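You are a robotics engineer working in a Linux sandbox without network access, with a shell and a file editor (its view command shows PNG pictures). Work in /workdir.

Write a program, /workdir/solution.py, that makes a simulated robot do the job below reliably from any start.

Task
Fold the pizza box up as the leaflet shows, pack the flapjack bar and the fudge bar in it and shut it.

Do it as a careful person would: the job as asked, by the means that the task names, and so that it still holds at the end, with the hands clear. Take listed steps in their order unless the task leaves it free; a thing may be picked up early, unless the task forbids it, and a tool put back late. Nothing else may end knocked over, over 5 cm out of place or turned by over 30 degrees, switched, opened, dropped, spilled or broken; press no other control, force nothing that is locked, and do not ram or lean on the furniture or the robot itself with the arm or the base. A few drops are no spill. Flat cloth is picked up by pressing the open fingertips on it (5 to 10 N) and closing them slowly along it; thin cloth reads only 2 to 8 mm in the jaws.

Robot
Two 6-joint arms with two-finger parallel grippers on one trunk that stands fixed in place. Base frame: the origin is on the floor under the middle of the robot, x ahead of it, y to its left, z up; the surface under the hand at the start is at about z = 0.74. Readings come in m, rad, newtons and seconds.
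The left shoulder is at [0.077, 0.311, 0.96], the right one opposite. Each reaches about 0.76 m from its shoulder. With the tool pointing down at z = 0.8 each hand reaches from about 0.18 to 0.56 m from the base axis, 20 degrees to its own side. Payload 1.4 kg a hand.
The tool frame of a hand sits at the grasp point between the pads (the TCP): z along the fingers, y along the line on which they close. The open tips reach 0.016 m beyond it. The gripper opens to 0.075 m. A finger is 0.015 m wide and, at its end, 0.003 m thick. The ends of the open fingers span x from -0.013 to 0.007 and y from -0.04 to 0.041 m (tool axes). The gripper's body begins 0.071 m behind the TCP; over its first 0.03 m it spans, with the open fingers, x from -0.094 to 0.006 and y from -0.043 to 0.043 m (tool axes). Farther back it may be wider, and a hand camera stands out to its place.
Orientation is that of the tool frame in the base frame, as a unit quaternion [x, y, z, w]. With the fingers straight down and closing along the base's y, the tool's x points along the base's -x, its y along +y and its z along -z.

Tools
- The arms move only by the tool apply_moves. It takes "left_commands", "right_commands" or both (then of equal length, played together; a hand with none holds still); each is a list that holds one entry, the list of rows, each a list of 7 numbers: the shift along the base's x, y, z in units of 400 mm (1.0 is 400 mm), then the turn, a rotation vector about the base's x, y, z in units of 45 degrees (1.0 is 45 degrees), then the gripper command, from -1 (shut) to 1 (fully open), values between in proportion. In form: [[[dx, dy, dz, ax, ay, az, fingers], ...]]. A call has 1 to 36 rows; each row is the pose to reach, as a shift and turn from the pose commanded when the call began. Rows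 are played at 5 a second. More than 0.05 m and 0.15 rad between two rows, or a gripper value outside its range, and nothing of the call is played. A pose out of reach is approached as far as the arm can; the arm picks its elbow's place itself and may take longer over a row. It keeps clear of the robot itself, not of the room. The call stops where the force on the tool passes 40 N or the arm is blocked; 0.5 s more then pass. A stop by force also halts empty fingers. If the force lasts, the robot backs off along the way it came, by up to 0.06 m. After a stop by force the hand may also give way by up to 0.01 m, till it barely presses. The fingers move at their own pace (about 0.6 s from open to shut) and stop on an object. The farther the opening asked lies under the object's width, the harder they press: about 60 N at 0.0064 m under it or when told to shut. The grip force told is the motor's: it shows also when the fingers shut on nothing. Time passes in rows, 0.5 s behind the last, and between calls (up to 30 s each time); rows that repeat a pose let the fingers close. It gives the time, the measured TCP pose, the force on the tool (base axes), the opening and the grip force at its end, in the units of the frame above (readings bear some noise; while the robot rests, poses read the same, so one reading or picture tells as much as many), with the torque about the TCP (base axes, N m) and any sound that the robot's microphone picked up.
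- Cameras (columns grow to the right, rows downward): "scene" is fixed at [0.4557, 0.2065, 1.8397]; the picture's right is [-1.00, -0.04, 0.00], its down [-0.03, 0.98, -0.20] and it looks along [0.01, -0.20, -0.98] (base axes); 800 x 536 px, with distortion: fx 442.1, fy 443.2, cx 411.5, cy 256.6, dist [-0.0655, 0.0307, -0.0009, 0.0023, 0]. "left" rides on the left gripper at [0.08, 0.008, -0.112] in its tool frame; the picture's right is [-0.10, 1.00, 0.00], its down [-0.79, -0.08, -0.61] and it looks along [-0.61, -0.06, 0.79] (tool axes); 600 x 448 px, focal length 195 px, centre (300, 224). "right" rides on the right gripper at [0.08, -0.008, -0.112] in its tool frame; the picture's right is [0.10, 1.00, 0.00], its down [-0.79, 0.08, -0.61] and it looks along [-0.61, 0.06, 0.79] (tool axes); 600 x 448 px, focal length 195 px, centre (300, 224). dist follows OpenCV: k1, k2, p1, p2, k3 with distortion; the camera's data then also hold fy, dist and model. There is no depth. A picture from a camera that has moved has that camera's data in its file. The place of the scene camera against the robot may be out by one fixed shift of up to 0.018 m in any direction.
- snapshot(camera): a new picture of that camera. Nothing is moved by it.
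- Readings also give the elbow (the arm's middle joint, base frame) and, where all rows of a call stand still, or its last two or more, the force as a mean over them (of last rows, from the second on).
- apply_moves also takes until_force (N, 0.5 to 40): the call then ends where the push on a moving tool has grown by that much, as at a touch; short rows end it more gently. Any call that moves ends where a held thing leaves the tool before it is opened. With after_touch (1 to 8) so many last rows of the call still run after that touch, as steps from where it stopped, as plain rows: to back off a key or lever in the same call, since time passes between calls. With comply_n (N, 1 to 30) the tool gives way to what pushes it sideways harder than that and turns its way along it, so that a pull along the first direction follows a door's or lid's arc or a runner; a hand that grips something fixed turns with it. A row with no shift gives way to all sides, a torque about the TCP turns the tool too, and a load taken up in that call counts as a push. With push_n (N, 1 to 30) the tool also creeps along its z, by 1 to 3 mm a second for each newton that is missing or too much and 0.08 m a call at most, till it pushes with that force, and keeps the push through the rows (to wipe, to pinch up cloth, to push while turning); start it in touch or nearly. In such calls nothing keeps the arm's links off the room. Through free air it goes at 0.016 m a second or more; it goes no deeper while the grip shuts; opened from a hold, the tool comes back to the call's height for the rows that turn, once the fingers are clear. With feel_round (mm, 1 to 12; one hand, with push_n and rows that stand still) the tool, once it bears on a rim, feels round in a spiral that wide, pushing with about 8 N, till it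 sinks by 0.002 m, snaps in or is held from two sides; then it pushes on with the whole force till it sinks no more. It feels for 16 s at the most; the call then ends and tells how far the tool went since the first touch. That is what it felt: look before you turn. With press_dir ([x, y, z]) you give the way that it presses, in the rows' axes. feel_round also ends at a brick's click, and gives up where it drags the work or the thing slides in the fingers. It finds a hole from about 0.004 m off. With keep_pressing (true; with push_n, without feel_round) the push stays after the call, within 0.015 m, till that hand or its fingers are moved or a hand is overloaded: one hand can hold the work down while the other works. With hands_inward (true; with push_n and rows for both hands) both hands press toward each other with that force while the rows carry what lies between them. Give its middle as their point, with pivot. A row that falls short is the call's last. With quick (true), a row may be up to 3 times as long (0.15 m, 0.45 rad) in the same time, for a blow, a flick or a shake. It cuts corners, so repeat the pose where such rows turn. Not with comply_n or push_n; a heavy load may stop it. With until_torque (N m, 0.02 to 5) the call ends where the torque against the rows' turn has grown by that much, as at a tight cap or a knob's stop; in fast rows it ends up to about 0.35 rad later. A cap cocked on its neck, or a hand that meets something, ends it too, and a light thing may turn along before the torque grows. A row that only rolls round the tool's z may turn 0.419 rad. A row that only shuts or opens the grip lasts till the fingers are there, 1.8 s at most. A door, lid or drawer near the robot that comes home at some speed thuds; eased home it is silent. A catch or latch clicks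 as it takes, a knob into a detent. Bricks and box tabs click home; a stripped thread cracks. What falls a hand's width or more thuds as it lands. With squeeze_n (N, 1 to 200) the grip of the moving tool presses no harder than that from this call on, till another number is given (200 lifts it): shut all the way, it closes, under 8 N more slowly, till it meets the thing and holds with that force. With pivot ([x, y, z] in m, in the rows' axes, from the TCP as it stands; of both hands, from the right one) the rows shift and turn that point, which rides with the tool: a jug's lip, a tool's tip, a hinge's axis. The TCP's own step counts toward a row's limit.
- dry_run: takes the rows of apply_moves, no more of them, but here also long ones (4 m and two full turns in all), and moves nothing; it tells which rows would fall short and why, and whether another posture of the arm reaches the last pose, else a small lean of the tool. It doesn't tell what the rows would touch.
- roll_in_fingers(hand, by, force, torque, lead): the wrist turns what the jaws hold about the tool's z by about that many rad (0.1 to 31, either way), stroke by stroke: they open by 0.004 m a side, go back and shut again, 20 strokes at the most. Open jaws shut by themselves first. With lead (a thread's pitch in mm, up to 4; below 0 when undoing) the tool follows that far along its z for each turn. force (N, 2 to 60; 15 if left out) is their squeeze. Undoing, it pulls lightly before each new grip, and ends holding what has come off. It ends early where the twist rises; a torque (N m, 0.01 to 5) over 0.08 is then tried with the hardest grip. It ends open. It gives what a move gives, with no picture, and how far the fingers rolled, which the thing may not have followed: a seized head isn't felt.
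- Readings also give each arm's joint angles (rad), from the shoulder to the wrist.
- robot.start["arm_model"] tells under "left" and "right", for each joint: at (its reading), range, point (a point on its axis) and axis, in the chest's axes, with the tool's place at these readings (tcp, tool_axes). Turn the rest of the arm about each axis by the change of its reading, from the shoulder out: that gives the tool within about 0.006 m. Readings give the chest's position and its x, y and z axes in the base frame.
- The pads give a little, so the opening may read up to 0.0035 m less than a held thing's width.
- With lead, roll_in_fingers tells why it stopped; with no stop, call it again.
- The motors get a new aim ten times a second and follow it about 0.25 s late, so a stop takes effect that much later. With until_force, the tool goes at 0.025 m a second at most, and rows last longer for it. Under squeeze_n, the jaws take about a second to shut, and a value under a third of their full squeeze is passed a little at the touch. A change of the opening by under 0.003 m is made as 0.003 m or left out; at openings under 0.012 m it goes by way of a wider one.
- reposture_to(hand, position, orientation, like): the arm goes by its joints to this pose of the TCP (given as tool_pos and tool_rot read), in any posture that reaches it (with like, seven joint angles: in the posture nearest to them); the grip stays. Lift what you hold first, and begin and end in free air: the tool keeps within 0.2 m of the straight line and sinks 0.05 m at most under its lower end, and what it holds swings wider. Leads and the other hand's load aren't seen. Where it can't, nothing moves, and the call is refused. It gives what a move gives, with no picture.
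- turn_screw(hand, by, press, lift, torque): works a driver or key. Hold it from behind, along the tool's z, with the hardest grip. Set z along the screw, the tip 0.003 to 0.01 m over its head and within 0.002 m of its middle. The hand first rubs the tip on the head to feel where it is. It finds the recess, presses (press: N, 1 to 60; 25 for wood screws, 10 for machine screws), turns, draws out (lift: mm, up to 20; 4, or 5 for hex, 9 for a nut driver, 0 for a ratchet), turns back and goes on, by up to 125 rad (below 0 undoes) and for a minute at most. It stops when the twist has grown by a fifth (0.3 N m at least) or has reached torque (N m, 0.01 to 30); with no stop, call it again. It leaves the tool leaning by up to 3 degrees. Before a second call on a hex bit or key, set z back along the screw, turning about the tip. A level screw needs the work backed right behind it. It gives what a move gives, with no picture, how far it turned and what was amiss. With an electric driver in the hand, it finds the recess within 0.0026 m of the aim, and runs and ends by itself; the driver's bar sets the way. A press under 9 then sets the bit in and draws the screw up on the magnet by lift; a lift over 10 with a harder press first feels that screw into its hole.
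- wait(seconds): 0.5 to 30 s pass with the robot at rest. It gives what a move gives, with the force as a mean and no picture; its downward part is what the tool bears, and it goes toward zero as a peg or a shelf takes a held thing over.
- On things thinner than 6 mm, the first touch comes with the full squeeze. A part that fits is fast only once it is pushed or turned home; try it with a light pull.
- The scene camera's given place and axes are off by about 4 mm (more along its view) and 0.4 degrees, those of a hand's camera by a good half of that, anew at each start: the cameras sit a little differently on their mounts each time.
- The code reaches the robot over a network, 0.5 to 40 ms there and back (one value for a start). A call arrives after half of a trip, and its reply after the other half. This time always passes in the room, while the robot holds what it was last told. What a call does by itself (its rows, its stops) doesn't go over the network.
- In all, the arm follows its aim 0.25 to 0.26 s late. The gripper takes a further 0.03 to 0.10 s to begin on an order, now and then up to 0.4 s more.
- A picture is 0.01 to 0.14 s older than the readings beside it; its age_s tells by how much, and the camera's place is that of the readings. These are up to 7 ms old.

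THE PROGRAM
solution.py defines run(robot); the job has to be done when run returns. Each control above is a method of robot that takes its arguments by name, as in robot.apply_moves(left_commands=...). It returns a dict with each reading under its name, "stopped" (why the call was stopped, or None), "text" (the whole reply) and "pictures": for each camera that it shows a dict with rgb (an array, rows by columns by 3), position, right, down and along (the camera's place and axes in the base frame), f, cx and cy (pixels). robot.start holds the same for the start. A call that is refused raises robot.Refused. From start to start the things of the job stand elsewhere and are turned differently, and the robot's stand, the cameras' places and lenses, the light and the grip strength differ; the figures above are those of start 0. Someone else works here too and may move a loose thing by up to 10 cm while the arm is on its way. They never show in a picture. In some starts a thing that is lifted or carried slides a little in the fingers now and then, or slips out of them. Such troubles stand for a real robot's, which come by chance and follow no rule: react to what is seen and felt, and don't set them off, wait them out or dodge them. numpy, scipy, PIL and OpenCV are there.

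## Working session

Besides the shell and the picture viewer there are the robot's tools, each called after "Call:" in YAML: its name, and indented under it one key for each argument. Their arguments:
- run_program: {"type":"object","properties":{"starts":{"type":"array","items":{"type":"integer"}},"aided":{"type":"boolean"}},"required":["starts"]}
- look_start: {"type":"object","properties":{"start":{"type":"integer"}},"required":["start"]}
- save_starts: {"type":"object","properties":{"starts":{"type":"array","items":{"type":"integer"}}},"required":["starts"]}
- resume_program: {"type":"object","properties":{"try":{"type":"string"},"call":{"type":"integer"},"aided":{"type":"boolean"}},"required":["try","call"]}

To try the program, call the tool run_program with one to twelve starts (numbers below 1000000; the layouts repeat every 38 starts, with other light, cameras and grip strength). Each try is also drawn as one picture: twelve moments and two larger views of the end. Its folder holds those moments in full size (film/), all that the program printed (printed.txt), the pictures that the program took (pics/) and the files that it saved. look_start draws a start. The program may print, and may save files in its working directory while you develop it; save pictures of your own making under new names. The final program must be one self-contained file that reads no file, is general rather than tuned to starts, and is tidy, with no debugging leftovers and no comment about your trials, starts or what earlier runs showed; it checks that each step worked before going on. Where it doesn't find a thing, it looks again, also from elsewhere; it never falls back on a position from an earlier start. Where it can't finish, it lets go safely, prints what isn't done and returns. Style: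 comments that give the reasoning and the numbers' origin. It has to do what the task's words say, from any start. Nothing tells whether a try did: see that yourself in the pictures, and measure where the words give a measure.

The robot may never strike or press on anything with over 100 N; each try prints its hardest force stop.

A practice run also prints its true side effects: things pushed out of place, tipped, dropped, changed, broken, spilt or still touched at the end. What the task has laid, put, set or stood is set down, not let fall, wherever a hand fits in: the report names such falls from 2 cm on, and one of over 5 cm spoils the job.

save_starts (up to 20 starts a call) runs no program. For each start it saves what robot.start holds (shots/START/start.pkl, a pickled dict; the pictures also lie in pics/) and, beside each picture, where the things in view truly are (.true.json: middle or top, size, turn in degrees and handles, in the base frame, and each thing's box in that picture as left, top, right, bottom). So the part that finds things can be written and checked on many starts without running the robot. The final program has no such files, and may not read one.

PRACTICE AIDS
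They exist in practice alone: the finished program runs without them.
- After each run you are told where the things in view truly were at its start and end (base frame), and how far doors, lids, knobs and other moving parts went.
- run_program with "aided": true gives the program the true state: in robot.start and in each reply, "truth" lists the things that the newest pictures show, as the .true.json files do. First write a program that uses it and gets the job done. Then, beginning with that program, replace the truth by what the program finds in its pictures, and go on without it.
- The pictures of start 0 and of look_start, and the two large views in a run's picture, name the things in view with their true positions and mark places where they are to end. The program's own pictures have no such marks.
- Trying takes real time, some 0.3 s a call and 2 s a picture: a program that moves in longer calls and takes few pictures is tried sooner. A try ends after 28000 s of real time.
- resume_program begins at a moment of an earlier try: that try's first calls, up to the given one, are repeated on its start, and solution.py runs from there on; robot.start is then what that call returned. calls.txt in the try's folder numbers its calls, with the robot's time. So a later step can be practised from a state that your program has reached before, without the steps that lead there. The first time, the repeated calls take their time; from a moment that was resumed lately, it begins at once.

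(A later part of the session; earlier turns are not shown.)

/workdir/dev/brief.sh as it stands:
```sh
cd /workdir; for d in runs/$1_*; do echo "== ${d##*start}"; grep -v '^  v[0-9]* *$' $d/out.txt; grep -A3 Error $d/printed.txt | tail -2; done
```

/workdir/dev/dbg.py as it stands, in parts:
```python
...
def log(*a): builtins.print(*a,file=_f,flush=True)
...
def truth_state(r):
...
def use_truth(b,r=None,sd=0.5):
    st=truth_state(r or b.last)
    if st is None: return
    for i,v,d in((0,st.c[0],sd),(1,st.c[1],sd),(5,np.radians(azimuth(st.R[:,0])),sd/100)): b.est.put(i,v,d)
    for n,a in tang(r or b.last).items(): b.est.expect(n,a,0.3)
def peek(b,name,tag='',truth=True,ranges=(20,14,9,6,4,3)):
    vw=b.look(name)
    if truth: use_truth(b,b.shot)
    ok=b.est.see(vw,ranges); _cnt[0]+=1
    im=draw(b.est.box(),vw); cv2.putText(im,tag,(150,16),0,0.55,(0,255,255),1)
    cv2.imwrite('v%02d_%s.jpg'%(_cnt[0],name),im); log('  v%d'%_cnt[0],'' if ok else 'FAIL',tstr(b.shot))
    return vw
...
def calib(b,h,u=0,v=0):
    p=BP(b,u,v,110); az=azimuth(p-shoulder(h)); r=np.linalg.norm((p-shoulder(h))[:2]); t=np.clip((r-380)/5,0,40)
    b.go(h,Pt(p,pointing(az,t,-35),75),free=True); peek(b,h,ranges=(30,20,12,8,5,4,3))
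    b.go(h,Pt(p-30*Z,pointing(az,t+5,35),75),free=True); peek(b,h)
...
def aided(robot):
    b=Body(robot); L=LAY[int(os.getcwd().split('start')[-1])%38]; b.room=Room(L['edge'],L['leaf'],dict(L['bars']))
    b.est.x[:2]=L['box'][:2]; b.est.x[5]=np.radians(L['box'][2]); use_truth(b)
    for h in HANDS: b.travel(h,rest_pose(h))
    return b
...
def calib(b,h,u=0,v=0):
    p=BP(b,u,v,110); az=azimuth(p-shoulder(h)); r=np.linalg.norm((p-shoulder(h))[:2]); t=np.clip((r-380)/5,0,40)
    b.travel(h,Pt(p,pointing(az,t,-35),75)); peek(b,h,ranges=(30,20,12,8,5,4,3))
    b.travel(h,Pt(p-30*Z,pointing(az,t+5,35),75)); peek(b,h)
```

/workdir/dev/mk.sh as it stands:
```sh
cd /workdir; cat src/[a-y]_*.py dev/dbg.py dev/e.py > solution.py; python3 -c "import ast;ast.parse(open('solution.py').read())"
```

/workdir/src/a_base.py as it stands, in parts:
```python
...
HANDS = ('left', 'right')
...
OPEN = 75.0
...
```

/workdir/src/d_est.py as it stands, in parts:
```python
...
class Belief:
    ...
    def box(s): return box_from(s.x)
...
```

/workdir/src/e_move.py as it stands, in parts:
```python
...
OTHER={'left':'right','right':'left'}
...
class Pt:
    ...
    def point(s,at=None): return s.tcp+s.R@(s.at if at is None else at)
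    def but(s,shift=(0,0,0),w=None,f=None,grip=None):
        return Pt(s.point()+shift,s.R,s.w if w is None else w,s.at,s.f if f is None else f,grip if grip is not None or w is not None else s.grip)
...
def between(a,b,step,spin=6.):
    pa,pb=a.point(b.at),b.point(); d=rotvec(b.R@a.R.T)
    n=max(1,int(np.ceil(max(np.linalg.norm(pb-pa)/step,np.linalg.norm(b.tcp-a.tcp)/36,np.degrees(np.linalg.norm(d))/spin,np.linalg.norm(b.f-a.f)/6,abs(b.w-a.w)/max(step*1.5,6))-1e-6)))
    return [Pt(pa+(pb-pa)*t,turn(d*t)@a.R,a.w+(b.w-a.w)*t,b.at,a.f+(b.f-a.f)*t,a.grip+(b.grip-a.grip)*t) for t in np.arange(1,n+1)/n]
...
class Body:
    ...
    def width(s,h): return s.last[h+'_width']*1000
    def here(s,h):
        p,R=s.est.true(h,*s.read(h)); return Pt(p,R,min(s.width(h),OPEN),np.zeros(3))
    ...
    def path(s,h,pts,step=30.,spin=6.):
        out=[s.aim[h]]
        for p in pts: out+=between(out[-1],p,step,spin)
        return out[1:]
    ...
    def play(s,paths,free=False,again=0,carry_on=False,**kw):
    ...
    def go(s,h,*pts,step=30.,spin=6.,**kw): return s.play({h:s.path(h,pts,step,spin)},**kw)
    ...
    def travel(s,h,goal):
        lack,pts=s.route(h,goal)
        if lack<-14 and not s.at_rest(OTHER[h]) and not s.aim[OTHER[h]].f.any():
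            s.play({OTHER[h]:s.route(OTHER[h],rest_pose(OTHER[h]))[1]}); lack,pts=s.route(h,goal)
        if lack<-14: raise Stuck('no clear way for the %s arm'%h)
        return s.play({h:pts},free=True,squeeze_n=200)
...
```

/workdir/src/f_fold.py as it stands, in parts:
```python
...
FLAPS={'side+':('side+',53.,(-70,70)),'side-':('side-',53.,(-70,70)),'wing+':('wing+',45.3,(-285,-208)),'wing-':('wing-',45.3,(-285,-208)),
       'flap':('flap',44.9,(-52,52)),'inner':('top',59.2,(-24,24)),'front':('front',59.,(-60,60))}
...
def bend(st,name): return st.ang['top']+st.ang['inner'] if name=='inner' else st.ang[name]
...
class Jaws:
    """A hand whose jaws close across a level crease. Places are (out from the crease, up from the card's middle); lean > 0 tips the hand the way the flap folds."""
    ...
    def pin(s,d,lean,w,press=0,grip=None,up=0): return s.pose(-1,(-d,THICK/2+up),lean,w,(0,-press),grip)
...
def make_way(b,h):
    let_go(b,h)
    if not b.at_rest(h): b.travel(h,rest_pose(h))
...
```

View /workdir/view/a.jpg

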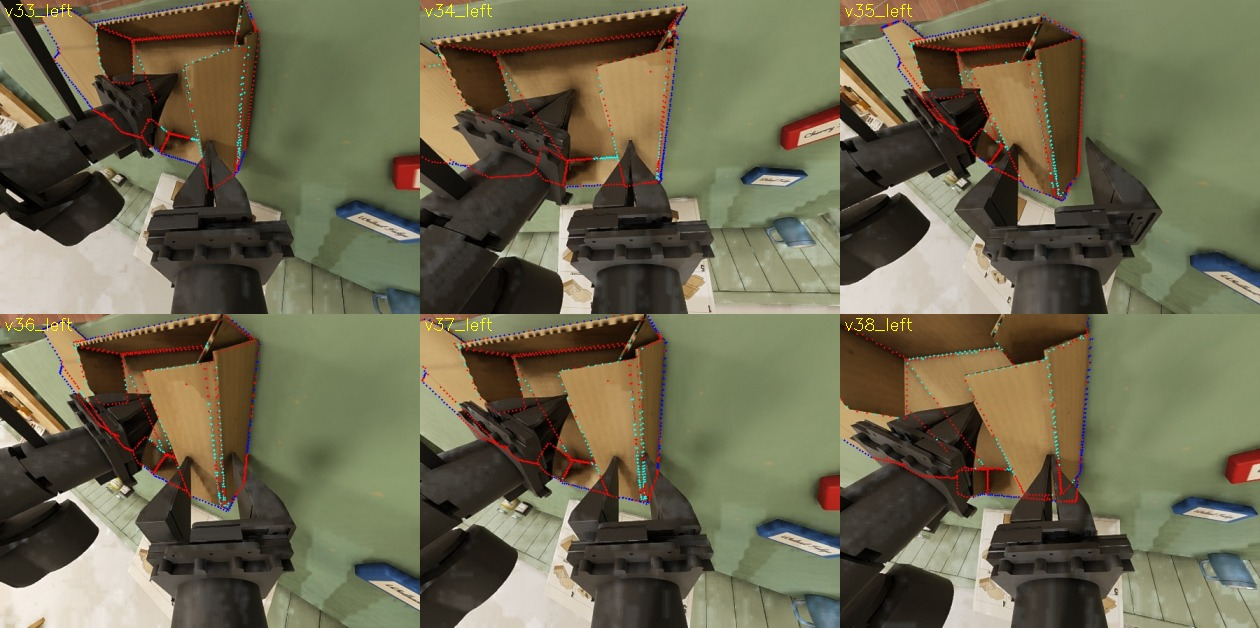

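```bash
cd /workdir; cat > dev/e.py <<'E'
def probe(b,name,how):
    crease,L,_=FLAPS[name]; h=how[0]; make_way(b,OTHER[h]); b.travel(h,Jaws(b.est.box(),crease,*how).pin(15,0,OPEN,up=30)); d=OPEN-7-L; peek(b,h)
    for squeeze in(4,7,11):
      out=[]
      for lean0 in(-2,-3.5,-5):
        use_truth(b); J=Jaws(b.est.box(),crease,*how); a0=bend(truth_state(b.last),name)
        above=J.pin(d,lean0,OPEN,up=12); b.go(h,above,step=15,free=True,squeeze_n=200)
        off=(above.point()-b.here(h).point(above.at))*[1,1,0]
        rows=b.path(h,[J.pin(d,lean0,OPEN,up=-3).but(off*0.7)],step=12); rows+=rows[-1:]+between(rows[-1],J.pin(d,lean0,OPEN,20,up=-3),12); rows+=rows[-1:]
        rows+=between(rows[-1],J.pin(d,lean0,68,20,50,up=-3),2.7); rows+=rows[-1:]*3
        b.play({h:rows},again=2,squeeze_n=squeeze); w=b.width(h); f=b.last[h+'_finger_force']; T=np.array(b.last[h+'_ft_torque'])@J.axis
        b.play({h:[J.pin(d,l,68,20,50,up=-3) for l in(lean0+5,7,7)]},again=2)
        out.append('[%s T%.1f w%.0f/%.0f -> w%.0f/%.0f a%.0f>%.0f]'%(lean0,T,w,f,b.width(h),b.last[h+'_finger_force'],a0,bend(truth_state(b.last),name)))
        b.go(h,J.pin(d,3,OPEN,5),above,step=15,squeeze_n=200)
      log('sq',squeeze,*out)
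    b.go(h,J.pin(d,0,OPEN,up=50))
def run(robot):
    b=aided(robot); k=int(os.getcwd().split('start')[-1])
    for h in HANDS: calib(b,h,u=60*(h=='left')); make_way(b,h)
    for name,how in {14:[('side-',['left',1,31,-20]),('side-',['right',1,0,0]),('inner',['left',1,0,0])],26:[('side-',['right',-1,0,0]),('side+',['right',1,19,-32]),('inner',['right',1,6,-14])]}[k]:
        log(name,how); probe(b,name,how)
E
sh dev/mk.sh
```

```text
(no output)
```

Call:
run_program:
  starts: [26,14]
  aided: true

```text
start 26: the program ran to its end; ended at 220 s after 130 calls; force stops 1, the hardest at 40 N; side effects: none; picture: runs/031_start26/film.png
truly, at the start (base frame, m): pizza box middle [0.404, -0.175, 0.741], turned 175.0 degrees; flapjack bar middle [0.431, 0.183, 0.748], turned 121.0 degrees; pizza box inside top [0.404, -0.176, 0.743], turned 175.0 degrees; fudge bar middle [0.575, 0.191, 0.748], turned 79.0 degrees; pizza box right side middle [0.292, -0.164, 0.741], turned to -0.0 degrees (shut 90.0, open 0.0); pizza box right front ear middle [0.303, -0.047, 0.741], turned to -0.0 degrees (shut 90.0, open 0.0); pizza box right back ear middle [0.281, -0.281, 0.741], turned to 0.0 degrees (shut 90.0, open 0.0); pizza box front wall middle [0.416, -0.057, 0.741], turned to -0.0 degrees (shut 90.0, open 0.0); pizza box wall top middle [0.419, -0.027, 0.741], turned to -0.0 degrees (shut 90.0, open 0.0); pizza box back wall middle [0.393, -0.292, 0.741], turned to -0.0 degrees (shut 90.0, open 0.0); pizza box inner wall middle [0.421, 0.002, 0.741], turned to -0.0 degrees (shut 90.0, open 0.0); pizza box left side middle [0.517, -0.185, 0.741], turned to 0.0 degrees (shut 90.0, open 0.0); pizza box left front ear middle [0.528, -0.068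, 0.741], turned to -0.0 degrees (shut 90.0, open 0.0); pizza box right lid wing middle [0.28, -0.399, 0.741], turned to 0.0 degrees (shut 90.0, open 0.0); pizza box left back ear middle [0.506, -0.302, 0.741], turned to 0.0 degrees (shut 90.0, open 0.0); pizza box lid middle [0.382, -0.405, 0.741], turned to 0.0 degrees (shut 90.0, open 0.0)
truly, at the end (base frame, m): pizza box middle [0.405, -0.168, 0.742], turned 175.0 degrees; flapjack bar middle [0.431, 0.183, 0.748], turned 121.0 degrees; pizza box inside top [0.405, -0.169, 0.743], turned 175.0 degrees; fudge bar middle [0.575, 0.191, 0.748], turned 79.0 degrees; pizza box inner wall middle [0.42, 0.009, 0.742], turned to 0.4 degrees (shut 90.0, open 0.0); pizza box wall top middle [0.418, -0.02, 0.742], turned to 0.6 degrees (shut 90.0, open 0.0); pizza box front wall middle [0.415, -0.05, 0.742], turned to -0.0 degrees (shut 90.0, open 0.0); pizza box right front ear middle [0.302, -0.041, 0.743], turned to 0.0 degrees (shut 90.0, open 0.0); pizza box left front ear middle [0.528, -0.06, 0.742], turned to 0.0 degrees (shut 90.0, open 0.0); pizza box right side middle [0.292, -0.158, 0.743], turned to 3.7 degrees (shut 90.0, open 0.0); pizza box left side middle [0.518, -0.177, 0.742], turned to 0.1 degrees (shut 90.0, open 0.0); pizza box back wall middle [0.395, -0.285, 0.741], turned to -0.0 degrees (shut 90.0, open 0.0); pizza box right back ear middle [0.283, -0.275, 0.743], turned to 0.0 degrees (shut 90.0, open 0.0); pizza box left back ear middle [0.508, -0.294, 0.742], turned to 0.0 degrees (shut 90.0, open 0.0); leaflet middle [0.783, -0.148, 0.873], turned -87.0 degrees; pizza box lid middle [0.386, -0.398, 0.741], turned to 0.0 degrees (shut 90.0, open 0.0)
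truly, parts that move: pizza box right side turns from 90 (shut) to 0 (open) degrees: -0 at the start, -0 to 19 on the way, 3.7 at the end; pizza box right front ear turns from 90 (shut) to 0 (open) degrees: -0 at the start, -0 to -0 on the way, 0 at the end; pizza box right back ear turns from 90 (shut) to 0 (open) degrees: 0 at the start, 0 to 0 on the way, 0 at the end; pizza box front wall turns from 90 (shut) to 0 (open) degrees: -0 at the start, -0.1 to -0 on the way, -0 at the end; pizza box wall top turns from 90 (shut) to 0 (open) degrees: -0 at the start, -0 to 7.1 on the way, 0.6 at the end; pizza box back wall turns from 90 (shut) to 0 (open) degrees: -0 at the start, -0 to -0 on the way, -0 at the end; pizza box inner wall turns from 90 (shut) to 0 (open) degrees: -0 at the start, -0 to 7.9 on the way, 0.4 at the end; pizza box left side turns from 90 (shut) to 0 (open) degrees: 0 at the start, 0 to 12.7 on the way, 0.1 at the end

start 14: the program ran to its end; ended at 223 s after 135 calls; force stops 1, the hardest at 40 N; side effects: none; picture: runs/031_start14/film.png
truly, at the start (base frame, m): pizza box middle [0.317, -0.191, 0.741], turned -160.0 degrees; flapjack bar middle [0.477, 0.087, 0.748], turned -7.0 degrees; pizza box inside top [0.317, -0.193, 0.743], turned -160.0 degrees; fudge bar middle [0.516, 0.217, 0.748], turned 120.0 degrees; pizza box back wall middle [0.358, -0.302, 0.741], turned to -0.0 degrees (shut 90.0, open 0.0); pizza box left back ear middle [0.464, -0.262, 0.741], turned to 0.0 degrees (shut 90.0, open 0.0); pizza box left side middle [0.423, -0.152, 0.741], turned to 0.0 degrees (shut 90.0, open 0.0); pizza box right back ear middle [0.252, -0.341, 0.741], turned to 0.0 degrees (shut 90.0, open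 0.0); pizza box right side middle [0.211, -0.23, 0.741], turned to 0.0 degrees (shut 90.0, open 0.0); pizza box lid middle [0.397, -0.408, 0.741], turned to 0.0 degrees (shut 90.0, open 0.0); pizza box front wall middle [0.275, -0.08, 0.741], turned to -0.0 degrees (shut 90.0, open 0.0); pizza box left lid wing middle [0.495, -0.375, 0.741], turned to 0.0 degrees (shut 90.0, open 0.0); pizza box right lid wing middle [0.302, -0.447, 0.741], turned to 0.0 degrees (shut 90.0, open 0.0); pizza box left front ear middle [0.382, -0.041, 0.741], turned to -0.0 degrees (shut 90.0, open 0.0); pizza box wall top middle [0.265, -0.052, 0.741], turned to -0.0 degrees (shut 90.0, open 0.0); pizza box right front ear middle [0.17, -0.12, 0.741], turned to -0.0 degrees (shut 90.0, open 0.0)
truly, at the end (base frame, m): pizza box middle [0.319, -0.202, 0.742], turned -160.0 degrees; flapjack bar middle [0.477, 0.087, 0.748], turned -7.0 degrees; pizza box inside top [0.319, -0.204, 0.743], turned -160.0 degrees; fudge bar middle [0.516, 0.217, 0.748], turned 120.0 degrees; pizza box wall top middle [0.268, -0.063, 0.742], turned to 0.2 degrees (shut 90.0, open 0.0); pizza box inner wall middle [0.258, -0.035, 0.742], turned to 0.0 degrees (shut 90.0, open 0.0); pizza box front wall middle [0.279, -0.091, 0.742], turned to -0.0 degrees (shut 90.0, open 0.0); pizza box right front ear middle [0.173, -0.13, 0.742], turned to 0.0 degrees (shut 90.0, open 0.0); pizza box left front ear middle [0.385, -0.053, 0.742], turned to 0.1 degrees (shut 90.0, open 0.0); pizza box right side middle [0.212, -0.241, 0.742], turned to 0.0 degrees (shut 90.0, open 0.0); pizza box left side middle [0.425, -0.164, 0.742], turned to 0.1 degrees (shut 90.0, open 0.0); pizza box right back ear middle [0.252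, -0.351, 0.742], turned to 0.0 degrees (shut 90.0, open 0.0); pizza box right lid wing middle [0.302, -0.458, 0.742], turned to 0.0 degrees (shut 90.0, open 0.0); pizza box back wall middle [0.359, -0.314, 0.742], turned to 0.0 degrees (shut 90.0, open 0.0); pizza box lid middle [0.397, -0.42, 0.741], turned to 0.0 degrees (shut 90.0, open 0.0); pizza box left back ear middle [0.465, -0.275, 0.742], turned to 0.1 degrees (shut 90.0, open 0.0)
truly, parts that move: pizza box back wall turns from 90 (shut) to 0 (open) degrees: -0 at the start, -0 to -0 on the way, 0 at the end; pizza box left back ear turns from 90 (shut) to 0 (open) degrees: 0 at the start, 0 to 0.1 on the way, 0.1 at the end; pizza box left side turns from 90 (shut) to 0 (open) degrees: 0 at the start, 0 to 12.6 on the way, 0.1 at the end; pizza box right back ear turns from 90 (shut) to 0 (open) degrees: 0 at the start, 0 to 0 on the way, 0 at the end; pizza box right side turns from 90 (shut) to 0 (open) degrees: 0 at the start, 0 to 0 on the way, 0 at the end; pizza box lid turns from 90 (shut) to 0 (open) degrees: 0 at the start, 0 to 0 on the way, 0 at the end; pizza box front wall turns from 90 (shut) to 0 (open) degrees: -0 at the start, -0 to -0 on the way, -0 at the end; pizza box left lid wing turns from 90 (shut) to 0 (open) degrees: 0 at the start, 0 to 0 on the way, 0 at the end
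```

```bash
cd /workdir; sh dev/brief.sh 031 | grep -v '^  v'
```

```text
== 14
side- ['left', 1, 31, -20]
sq 4 [-2 T-0.5 w73/2 -> w50/0 a0>0] [-3.5 T-0.3 w69/4 -> w55/0 a0>0] [-5 T0.0 w69/2 -> w52/0 a0>0]
sq 7 [-2 T-0.6 w62/9 -> w51/0 a0>0] [-3.5 T-0.3 w68/8 -> w68/6 a0>10] [-5 T-0.1 w64/6 -> w50/0 a-0>0]
sq 11 [-2 T-0.7 w66/11 -> w66/8 a0>10] [-3.5 T-0.5 w67/8 -> w64/10 a0>11] [-5 T-0.3 w65/8 -> w64/11 a0>10]
side- ['right', 1, 0, 0]
sq 4 [-2 T-0.4 w58/10 -> w48/0 a0>0] [-3.5 T-0.5 w58/8 -> w57/5 a0>12] [-5 T-0.2 w62/2 -> w51/0 a0>0]
sq 7 [-2 T-0.4 w64/7 -> w50/0 a0>1] [-3.5 T-0.4 w63/5 -> w50/0 a1>0] [-5 T-0.2 w55/1 -> w52/10 a0>12]
sq 11 [-2 T-0.6 w67/8 -> w50/0 a0>0] [-3.5 T-0.5 w60/7 -> w50/0 a0>0] [-5 T0.1 w56/3 -> w54/8 a0>13]
inner ['left', 1, 0, 0]
   !!  ["left OOR: row 6 (row 6: the arm would meet the robot's body; short by 0.011 m and 0.035 rad)"]
   !!  ["left OOR: row 7 (row 7: the arm would meet the robot's body; short by 0.012 m and 0.035 rad)"]
   !! row 3 (left hand): the force on the tool passed its limit at 40  []
   !!  ["left OOR: row 3 (row 3: the arm would meet the robot's body; short by 0.011 m and 0.035 rad)"]
sq 4 [-2 T-0.7 w75/0 -> w58/0 a-0>0] [-3.5 T0.3 w75/0 -> w59/0 a0>0] [-5 T0.4 w75/0 -> w59/0 a0>0]
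   !!  ["left OOR: row 6 (row 6: the arm would meet the robot's body; short by 0.013 m and 0.035 rad)"]
   !!  ["left OOR: row 7 (row 7: the arm would meet the robot's body; short by 0.013 m and 0.052 rad)"]
   !!  ["left OOR: row 7 (row 7: the arm would meet the robot's body; short by 0.01 m and 0.035 rad)"]
sq 7 [-2 T-0.7 w75/0 -> w50/0 a0>0] [-3.5 T0.3 w74/0 -> w50/0 a0>0] [-5 T0.3 w75/0 -> w56/0 a0>0]
   !!  ["left OOR: row 5 (row 5: the arm would meet the robot's body; short by 0.019 m and 0.052 rad)"]
   !!  ["left OOR: row 7 (row 7: the arm would meet the robot's body; short by 0.007 m and 0.017 rad)"]
   !!  ["left OOR: row 7 (row 7: the arm would meet the robot's body; short by 0.01 m and 0.035 rad)"]
sq 11 [-2 T-0.5 w75/0 -> w59/0 a0>0] [-3.5 T0.2 w75/0 -> w59/0 a0>0] [-5 T0.3 w74/0 -> w50/0 a0>0]
== 26
side- ['right', -1, 0, 0]
sq 4 [-2 T-0.5 w63/9 -> w63/6 a0>12] [-3.5 T-0.4 w58/5 -> w57/0 a0>0] [-5 T-0.2 w62/2 -> w48/0 a0>0]
sq 7 [-2 T-0.4 w63/8 -> w63/6 a0>11] [-3.5 T-0.5 w60/8 -> w59/6 a0>12] [-5 T-0.4 w55/10 -> w55/8 a0>13]
sq 11 [-2 T-0.4 w65/14 -> w65/12 a0>11] [-3.5 T-0.5 w60/10 -> w60/8 a0>12] [-5 T0.1 w54/7 -> w51/7 a0>11]
side+ ['right', 1, 19, -32]
sq 4 [-2 T-1.0 w66/5 -> w66/4 a0>12] [-3.5 T-1.0 w66/6 -> w65/4 a-0>14] [-5 T-1.0 w66/5 -> w66/3 a0>14]
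   !! row 12 (right hand): the force on the tool passed its limit at 4 []
sq 7 [-2 T-0.9 w60/21 -> w60/4 a0>12] [-3.5 T-1.0 w66/5 -> w65/6 a0>14] [-5 T-1.0 w67/7 -> w66/5 a0>16]
sq 11 [-2 T-1.0 w70/11 -> w70/6 a0>14] [-3.5 T-1.0 w68/15 -> w68/11 a1>17] [-5 T-1.0 w68/14 -> w67/9 a1>19]
inner ['right', 1, 6, -14]
sq 4 [-2 T-0.6 w60/10 -> w49/0 a-0>3] [-3.5 T-0.7 w60/9 -> w55/4 a2>15] [-5 T-0.4 w67/4 -> w49/0 a1>1]
sq 7 [-2 T-0.6 w57/10 -> w56/8 a1>10] [-3.5 T-0.7 w64/10 -> w63/7 a2>14] [-5 T-0.2 w62/5 -> w59/9 a1>13]
sq 11 [-2 T-0.6 w61/11 -> w61/9 a1>11] [-3.5 T-0.7 w66/9 -> w63/8 a1>14] [-5 T-0.2 w60/7 -> w58/8 a1>13]
```

```bash
cd /workdir; ls; wc -l src/*.py dev/*.py; cat src/a_base.py src/b_box.py
```

```text
dev
pics
runs
shots
solution.py
src
start0
view
   126 src/a_base.py
    62 src/b_box.py
   127 src/c_see.py
   130 src/c_tour.py
    70 src/d_est.py
    60 src/d_room.py
   127 src/e_move.py
   212 src/f_fold.py
    34 src/g_place.py
    12 dev/chain.py
     7 dev/ck.py
    96 dev/dbg.py
    21 dev/e.py
   153 dev/fit.py
    20 dev/geo.py
     6 dev/leaf.py
    96 dev/lib.py
    69 dev/model.py
    19 dev/mont.py
    10 dev/off.py
    15 dev/t1.py
    10 dev/t10.py
    44 dev/t2.py
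    22 dev/t3.py
    15 dev/t4.py
    16 dev/t5.py
    13 dev/t6.py
    13 dev/t7.py
    20 dev/t8.py
    17 dev/t9.py
    11 dev/tile.py
    48 dev/tmpl.py
    15 dev/top.py
  1716 total
import re

import numpy as np
import cv2
from scipy.spatial.transform import Rotation

X, Y, Z = np.eye(3)
TABLE = 740.0


def turn(vec):
    """Rotation matrix of a rotation vector in radians."""
    a = np.linalg.norm(vec)
    if a < 1e-12:
        return np.eye(3)
    x, y, z = np.asarray(vec) / a
    K = np.array([[0, -z, y], [z, 0, -x], [-y, x, 0]])
    return np.eye(3) + np.sin(a) * K + (1 - np.cos(a)) * K @ K


def rot(axis, degrees):
    return turn(np.asarray(axis, float) * np.radians(degrees))


def rotvec(R):
    return Rotation.from_matrix(R).as_rotvec()


def unit(v):
    return np.asarray(v, float) / (np.linalg.norm(v) + 1e-12)


def cross(a, b):
    return np.array([a[1] * b[2] - a[2] * b[1], a[2] * b[0] - a[0] * b[2], a[0] * b[1] - a[1] * b[0]])


def heading(degrees):
    return np.array([np.cos(np.radians(degrees)), np.sin(np.radians(degrees)), 0.0])


def azimuth(v):
    return np.degrees(np.arctan2(v[1], v[0]))


def wrap(degrees):
    return (degrees + 180) % 360 - 180


def ramp(x, a, b):
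    t = np.clip((x - a) / (b - a), 0, 1)
    return t * t * (3 - 2 * t)


# ---------------------------------------------------------------- the arms
# Link lengths and joint ranges are those of robot.start["arm_model"].
HANDS = ('left', 'right')
SIDE = {'left': 1, 'right': -1}
UPPER, FORE, FORE_BEND, WRIST = 264.0, 252.3, 0.2401, 73.7
TOOL = np.array([44.0, 0.0, 166.6])
Q_LOW = np.array([-2.58, -1.536, 0.40, -1.536, 0.035, -2.059])
Q_HIGH = np.array([2.58, 2.059, 3.054, 1.536, 3.107, 2.059])
TIP = np.array([4.0, 0.0, 16.0])
OPEN = 75.0


def shoulder(hand):
    return np.array([60.0, 300.0 * SIDE[hand], 960.0])


def forward(hand, q):
    """TCP, tool axes, and a point on and the axis of each joint."""
    s = -SIDE[hand]
    out = np.array([np.cos(s * q[0]), np.sin(s * q[0]), 0.0])
    side = np.array([-out[1], out[0], 0.0])

    def link(a):
        return np.sin(a) * out + np.cos(a) * Z

    p0 = shoulder(hand)
    p1 = p0 + 20 * out
    p2 = p1 + UPPER * link(q[1])
    p3 = p2 + FORE * link(q[1] + q[2] - FORE_BEND)
    a = q[1] + q[2] + q[3]
    p4 = p3 + WRIST * link(a)
    x0 = link(a + np.pi / 2)
    b, c = s * (q[4] - np.pi / 2), s * q[5]
    z = np.cos(b) * link(a) - np.sin(b) * side
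    y0 = np.cos(b) * side + np.sin(b) * link(a)
    R = np.array([np.cos(c) * x0 + np.sin(c) * y0, np.cos(c) * y0 - np.sin(c) * x0, z]).T
    return p4 + R @ TOOL, R, np.array([p0, p1, p2, p3, p4, p4]), np.array([s * Z, side, side, side, s * x0, s * z])


def inverse(hand, p, R):
    """Joint angles for a TCP pose, elbow up; out of reach, the elbow comes out straight."""
    s = -SIDE[hand]
    w = p - R @ TOOL - shoulder(hand)
    az = np.arctan2(w[1], w[0])
    out = np.array([np.cos(az), np.sin(az), 0.0])
    z = R[:, 2]
    b = np.arcsin(np.clip(z[1] * out[0] - z[0] * out[1], -1, 1))
    a = np.arctan2(z @ out, z[2]) % (2 * np.pi)
    r, h = np.hypot(w[0], w[1]) - 20 - WRIST * np.sin(a), w[2] - WRIST * np.cos(a)
    e = np.arccos(np.clip((r * r + h * h - UPPER ** 2 - FORE ** 2) / (2 * UPPER * FORE), -1, 1))
    q1 = np.arctan2(r, h) - np.arctan2(FORE * np.sin(e), UPPER + FORE * np.cos(e))
    x0 = np.cos(a) * out - np.sin(a) * Z
    c = np.arctan2(R[:, 0] @ cross(z, x0), R[:, 0] @ x0)
    return np.array([s * az, q1, e + FORE_BEND, a - q1 - e - FORE_BEND, np.pi / 2 - s * b, s * c])


def joint_margin(q):
    return float(np.minimum(q - Q_LOW, Q_HIGH - q).min())


def weight_torque(points, axes, R):
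    """Torque (N m) of the links' weight on joints 2 to 5, from rough link masses."""
    torque = np.zeros(6)
    for kg, at, n in ((1.3, (points[1] + points[2]) / 2, 2), (1.0, (points[2] + points[3]) / 2, 3),
                      (0.45, points[4], 4), (0.9, points[4] + 70 * R[:, 2], 5)):
        d = at - points[:n]
        torque[:n] -= 9.81e-3 * kg * (axes[:n, 0] * d[:, 1] - axes[:n, 1] * d[:, 0])
    return torque[1:5]


def pointing(az, tilt=0.0, roll=0.0):
    """Tool axes: fingers leaning `tilt` degrees from straight down toward azimuth `az`, then rolled."""
    return rot(Z, az) @ rot(Y, -tilt) @ np.diag([-1.0, 1.0, -1.0]) @ rot(Z, -roll)
THICK=2.6
def mirror(poly): return [(u,-v) for u,v in poly][::-1]
def sym(half): return half+mirror(half)
_side=[(88.2,86.6),(88.2,139.6),(-88.2,139.6),(-88.2,86.6)]
_ear=[(88.2,89.5),(148.2,89.5),(148.2,127),(129.5,137),(88.2,137)]
_bear=[(-u,v) for u,v in _ear][::-1]
_wing=[(-150,82),(-153,93),(-163,105),(-180,119),(-199,127.3),(-294,127.3),(-309,82)]
# name: parent, point on hinge, direction away from parent, outline
PANELS={
 'base':(None,(0,0),(1,0),sym([(91.6,86.6),(-91.6,86.6)])),
 'front':('base',(91.6,0),(1,0),sym([(144.6,87),(91.6,87)])),
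 'top':('front',(144.6,0),(1,0),sym([(151.5,83.5),(144.6,83.5)])),
 'inner':('top',(151.5,0),(1,0),sym([(203.8,81),(151.5,83.5)])),
 'back':('base',(-91.6,0),(-1,0),sym([(-91.6,87),(-144.6,87)])),
 'lid':('back',(-144.6,0),(-1,0),sym([(-144.6,82),(-317.6,82)])),
 'flap':('lid',(-317.6,0),(-1,0),sym([(-317.6,77),(-362.5,64.5)])),
}
for _n,_f,_s in(('+',list,1),('-',mirror,-1)):
    PANELS['side'+_n]=('base',(0,86.6*_s),(0,_s),_f(_side))
    PANELS['fear'+_n]=('side'+_n,(88.2,0),(1,0),_f(_ear))
    PANELS['bear'+_n]=('side'+_n,(-88.2,0),(-1,0),_f(_bear))
    PANELS['wing'+_n]=('lid',(0,82*_s),(0,_s),_f(_wing))
NAMES=list(PANELS); HINGES=NAMES[1:]
TRUE={'front':'front wall','top':'wall top','inner':'inner wall','back':'back wall','lid':'lid','flap':'lid flap','side+':'right side','side-':'left side','fear+':'right front ear','fear-':'left front ear','bear+':'right back ear','bear-':'left back ear','wing+':'right lid wing','wing-':'left lid wing'}
def frames(ang):
    "pose of each panel in box frame (mm); flat coordinates have z=0 in the card's middle"
    F={'base':(np.eye(3),np.array([0,0,THICK/2]))}
    for n in HINGES:
        par,p,d,_=PANELS[n]; a=np.radians(ang.get(n,0)); c,s=np.cos(a),np.sin(a)
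        d=np.array([*d,0.]); z=np.array([0,0,1.]); p=np.array([*p,0.])
        R=np.eye(3)+(c-1)*(np.outer(d,d)+np.outer(z,z))+s*(np.outer(z,d)-np.outer(d,z))
        Rp,tp=F[par]; F[n]=(Rp@R,tp+Rp@(p-R@p))
    return F
def _samples(step=5.):
    out=[]
    for i,n in enumerate(NAMES):
        P=np.array(PANELS[n][3],float)
        for a,b in zip(P,np.roll(P,-1,0)):
            L=np.linalg.norm(b-a); t=(b-a)/L; k=max(1,int(L/step))
            for s in (np.arange(k)+0.5)/k: out.append([i,*(a+(b-a)*s),t[0],t[1]])
    return np.array(out)
SAMP=_samples()
POLY=[np.array(PANELS[n][3],float) for n in NAMES]
def cam_of(pic):
    return np.array(pic['position'],float),_ortho(np.c_[pic['right'],pic['down'],pic['along']])
def _ortho(R):
    U,_,V=np.linalg.svd(R); return U@V
def pix(pic,d):
    z=np.maximum(d[...,2],1e-6); x=d[...,0]/z; y=d[...,1]/z
    if 'dist' in pic:
        k1,k2,p1,p2,k3=pic['dist']; r2=np.minimum(x*x+y*y,2); k=1+k1*r2+k2*r2*r2+k3*r2**3
        x,y=x*k+2*p1*x*y+p2*(r2+2*x*x),y*k+p1*(r2+2*y*y)+2*p2*x*y
    return np.stack([pic['f']*x+pic['cx']-0.5,pic.get('fy',pic['f'])*y+pic['cy']-0.5],-1)
def hits(F,o,D):
    "ray parameter at which rays o+t*D meet each panel (inf: miss)"
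    out=np.full((len(NAMES),len(D)),np.inf)
    for i,n in enumerate(NAMES):
        R,t=F[n]; ol=(o-t)@R; Dl=D@R; s=-ol[2]/np.where(abs(Dl[:,2])<1e-9,1e-9,Dl[:,2])
        q=ol[:2]+s[:,None]*Dl[:,:2]; P=POLY[i]; E=np.roll(P,-1,0)-P
        ins=((q[:,None,1]-P[:,1])*E[:,0]-(q[:,None,0]-P[:,0])*E[:,1]>=0).all(1)&(s>0)
        out[i,ins]=s[ins]
    return out
```

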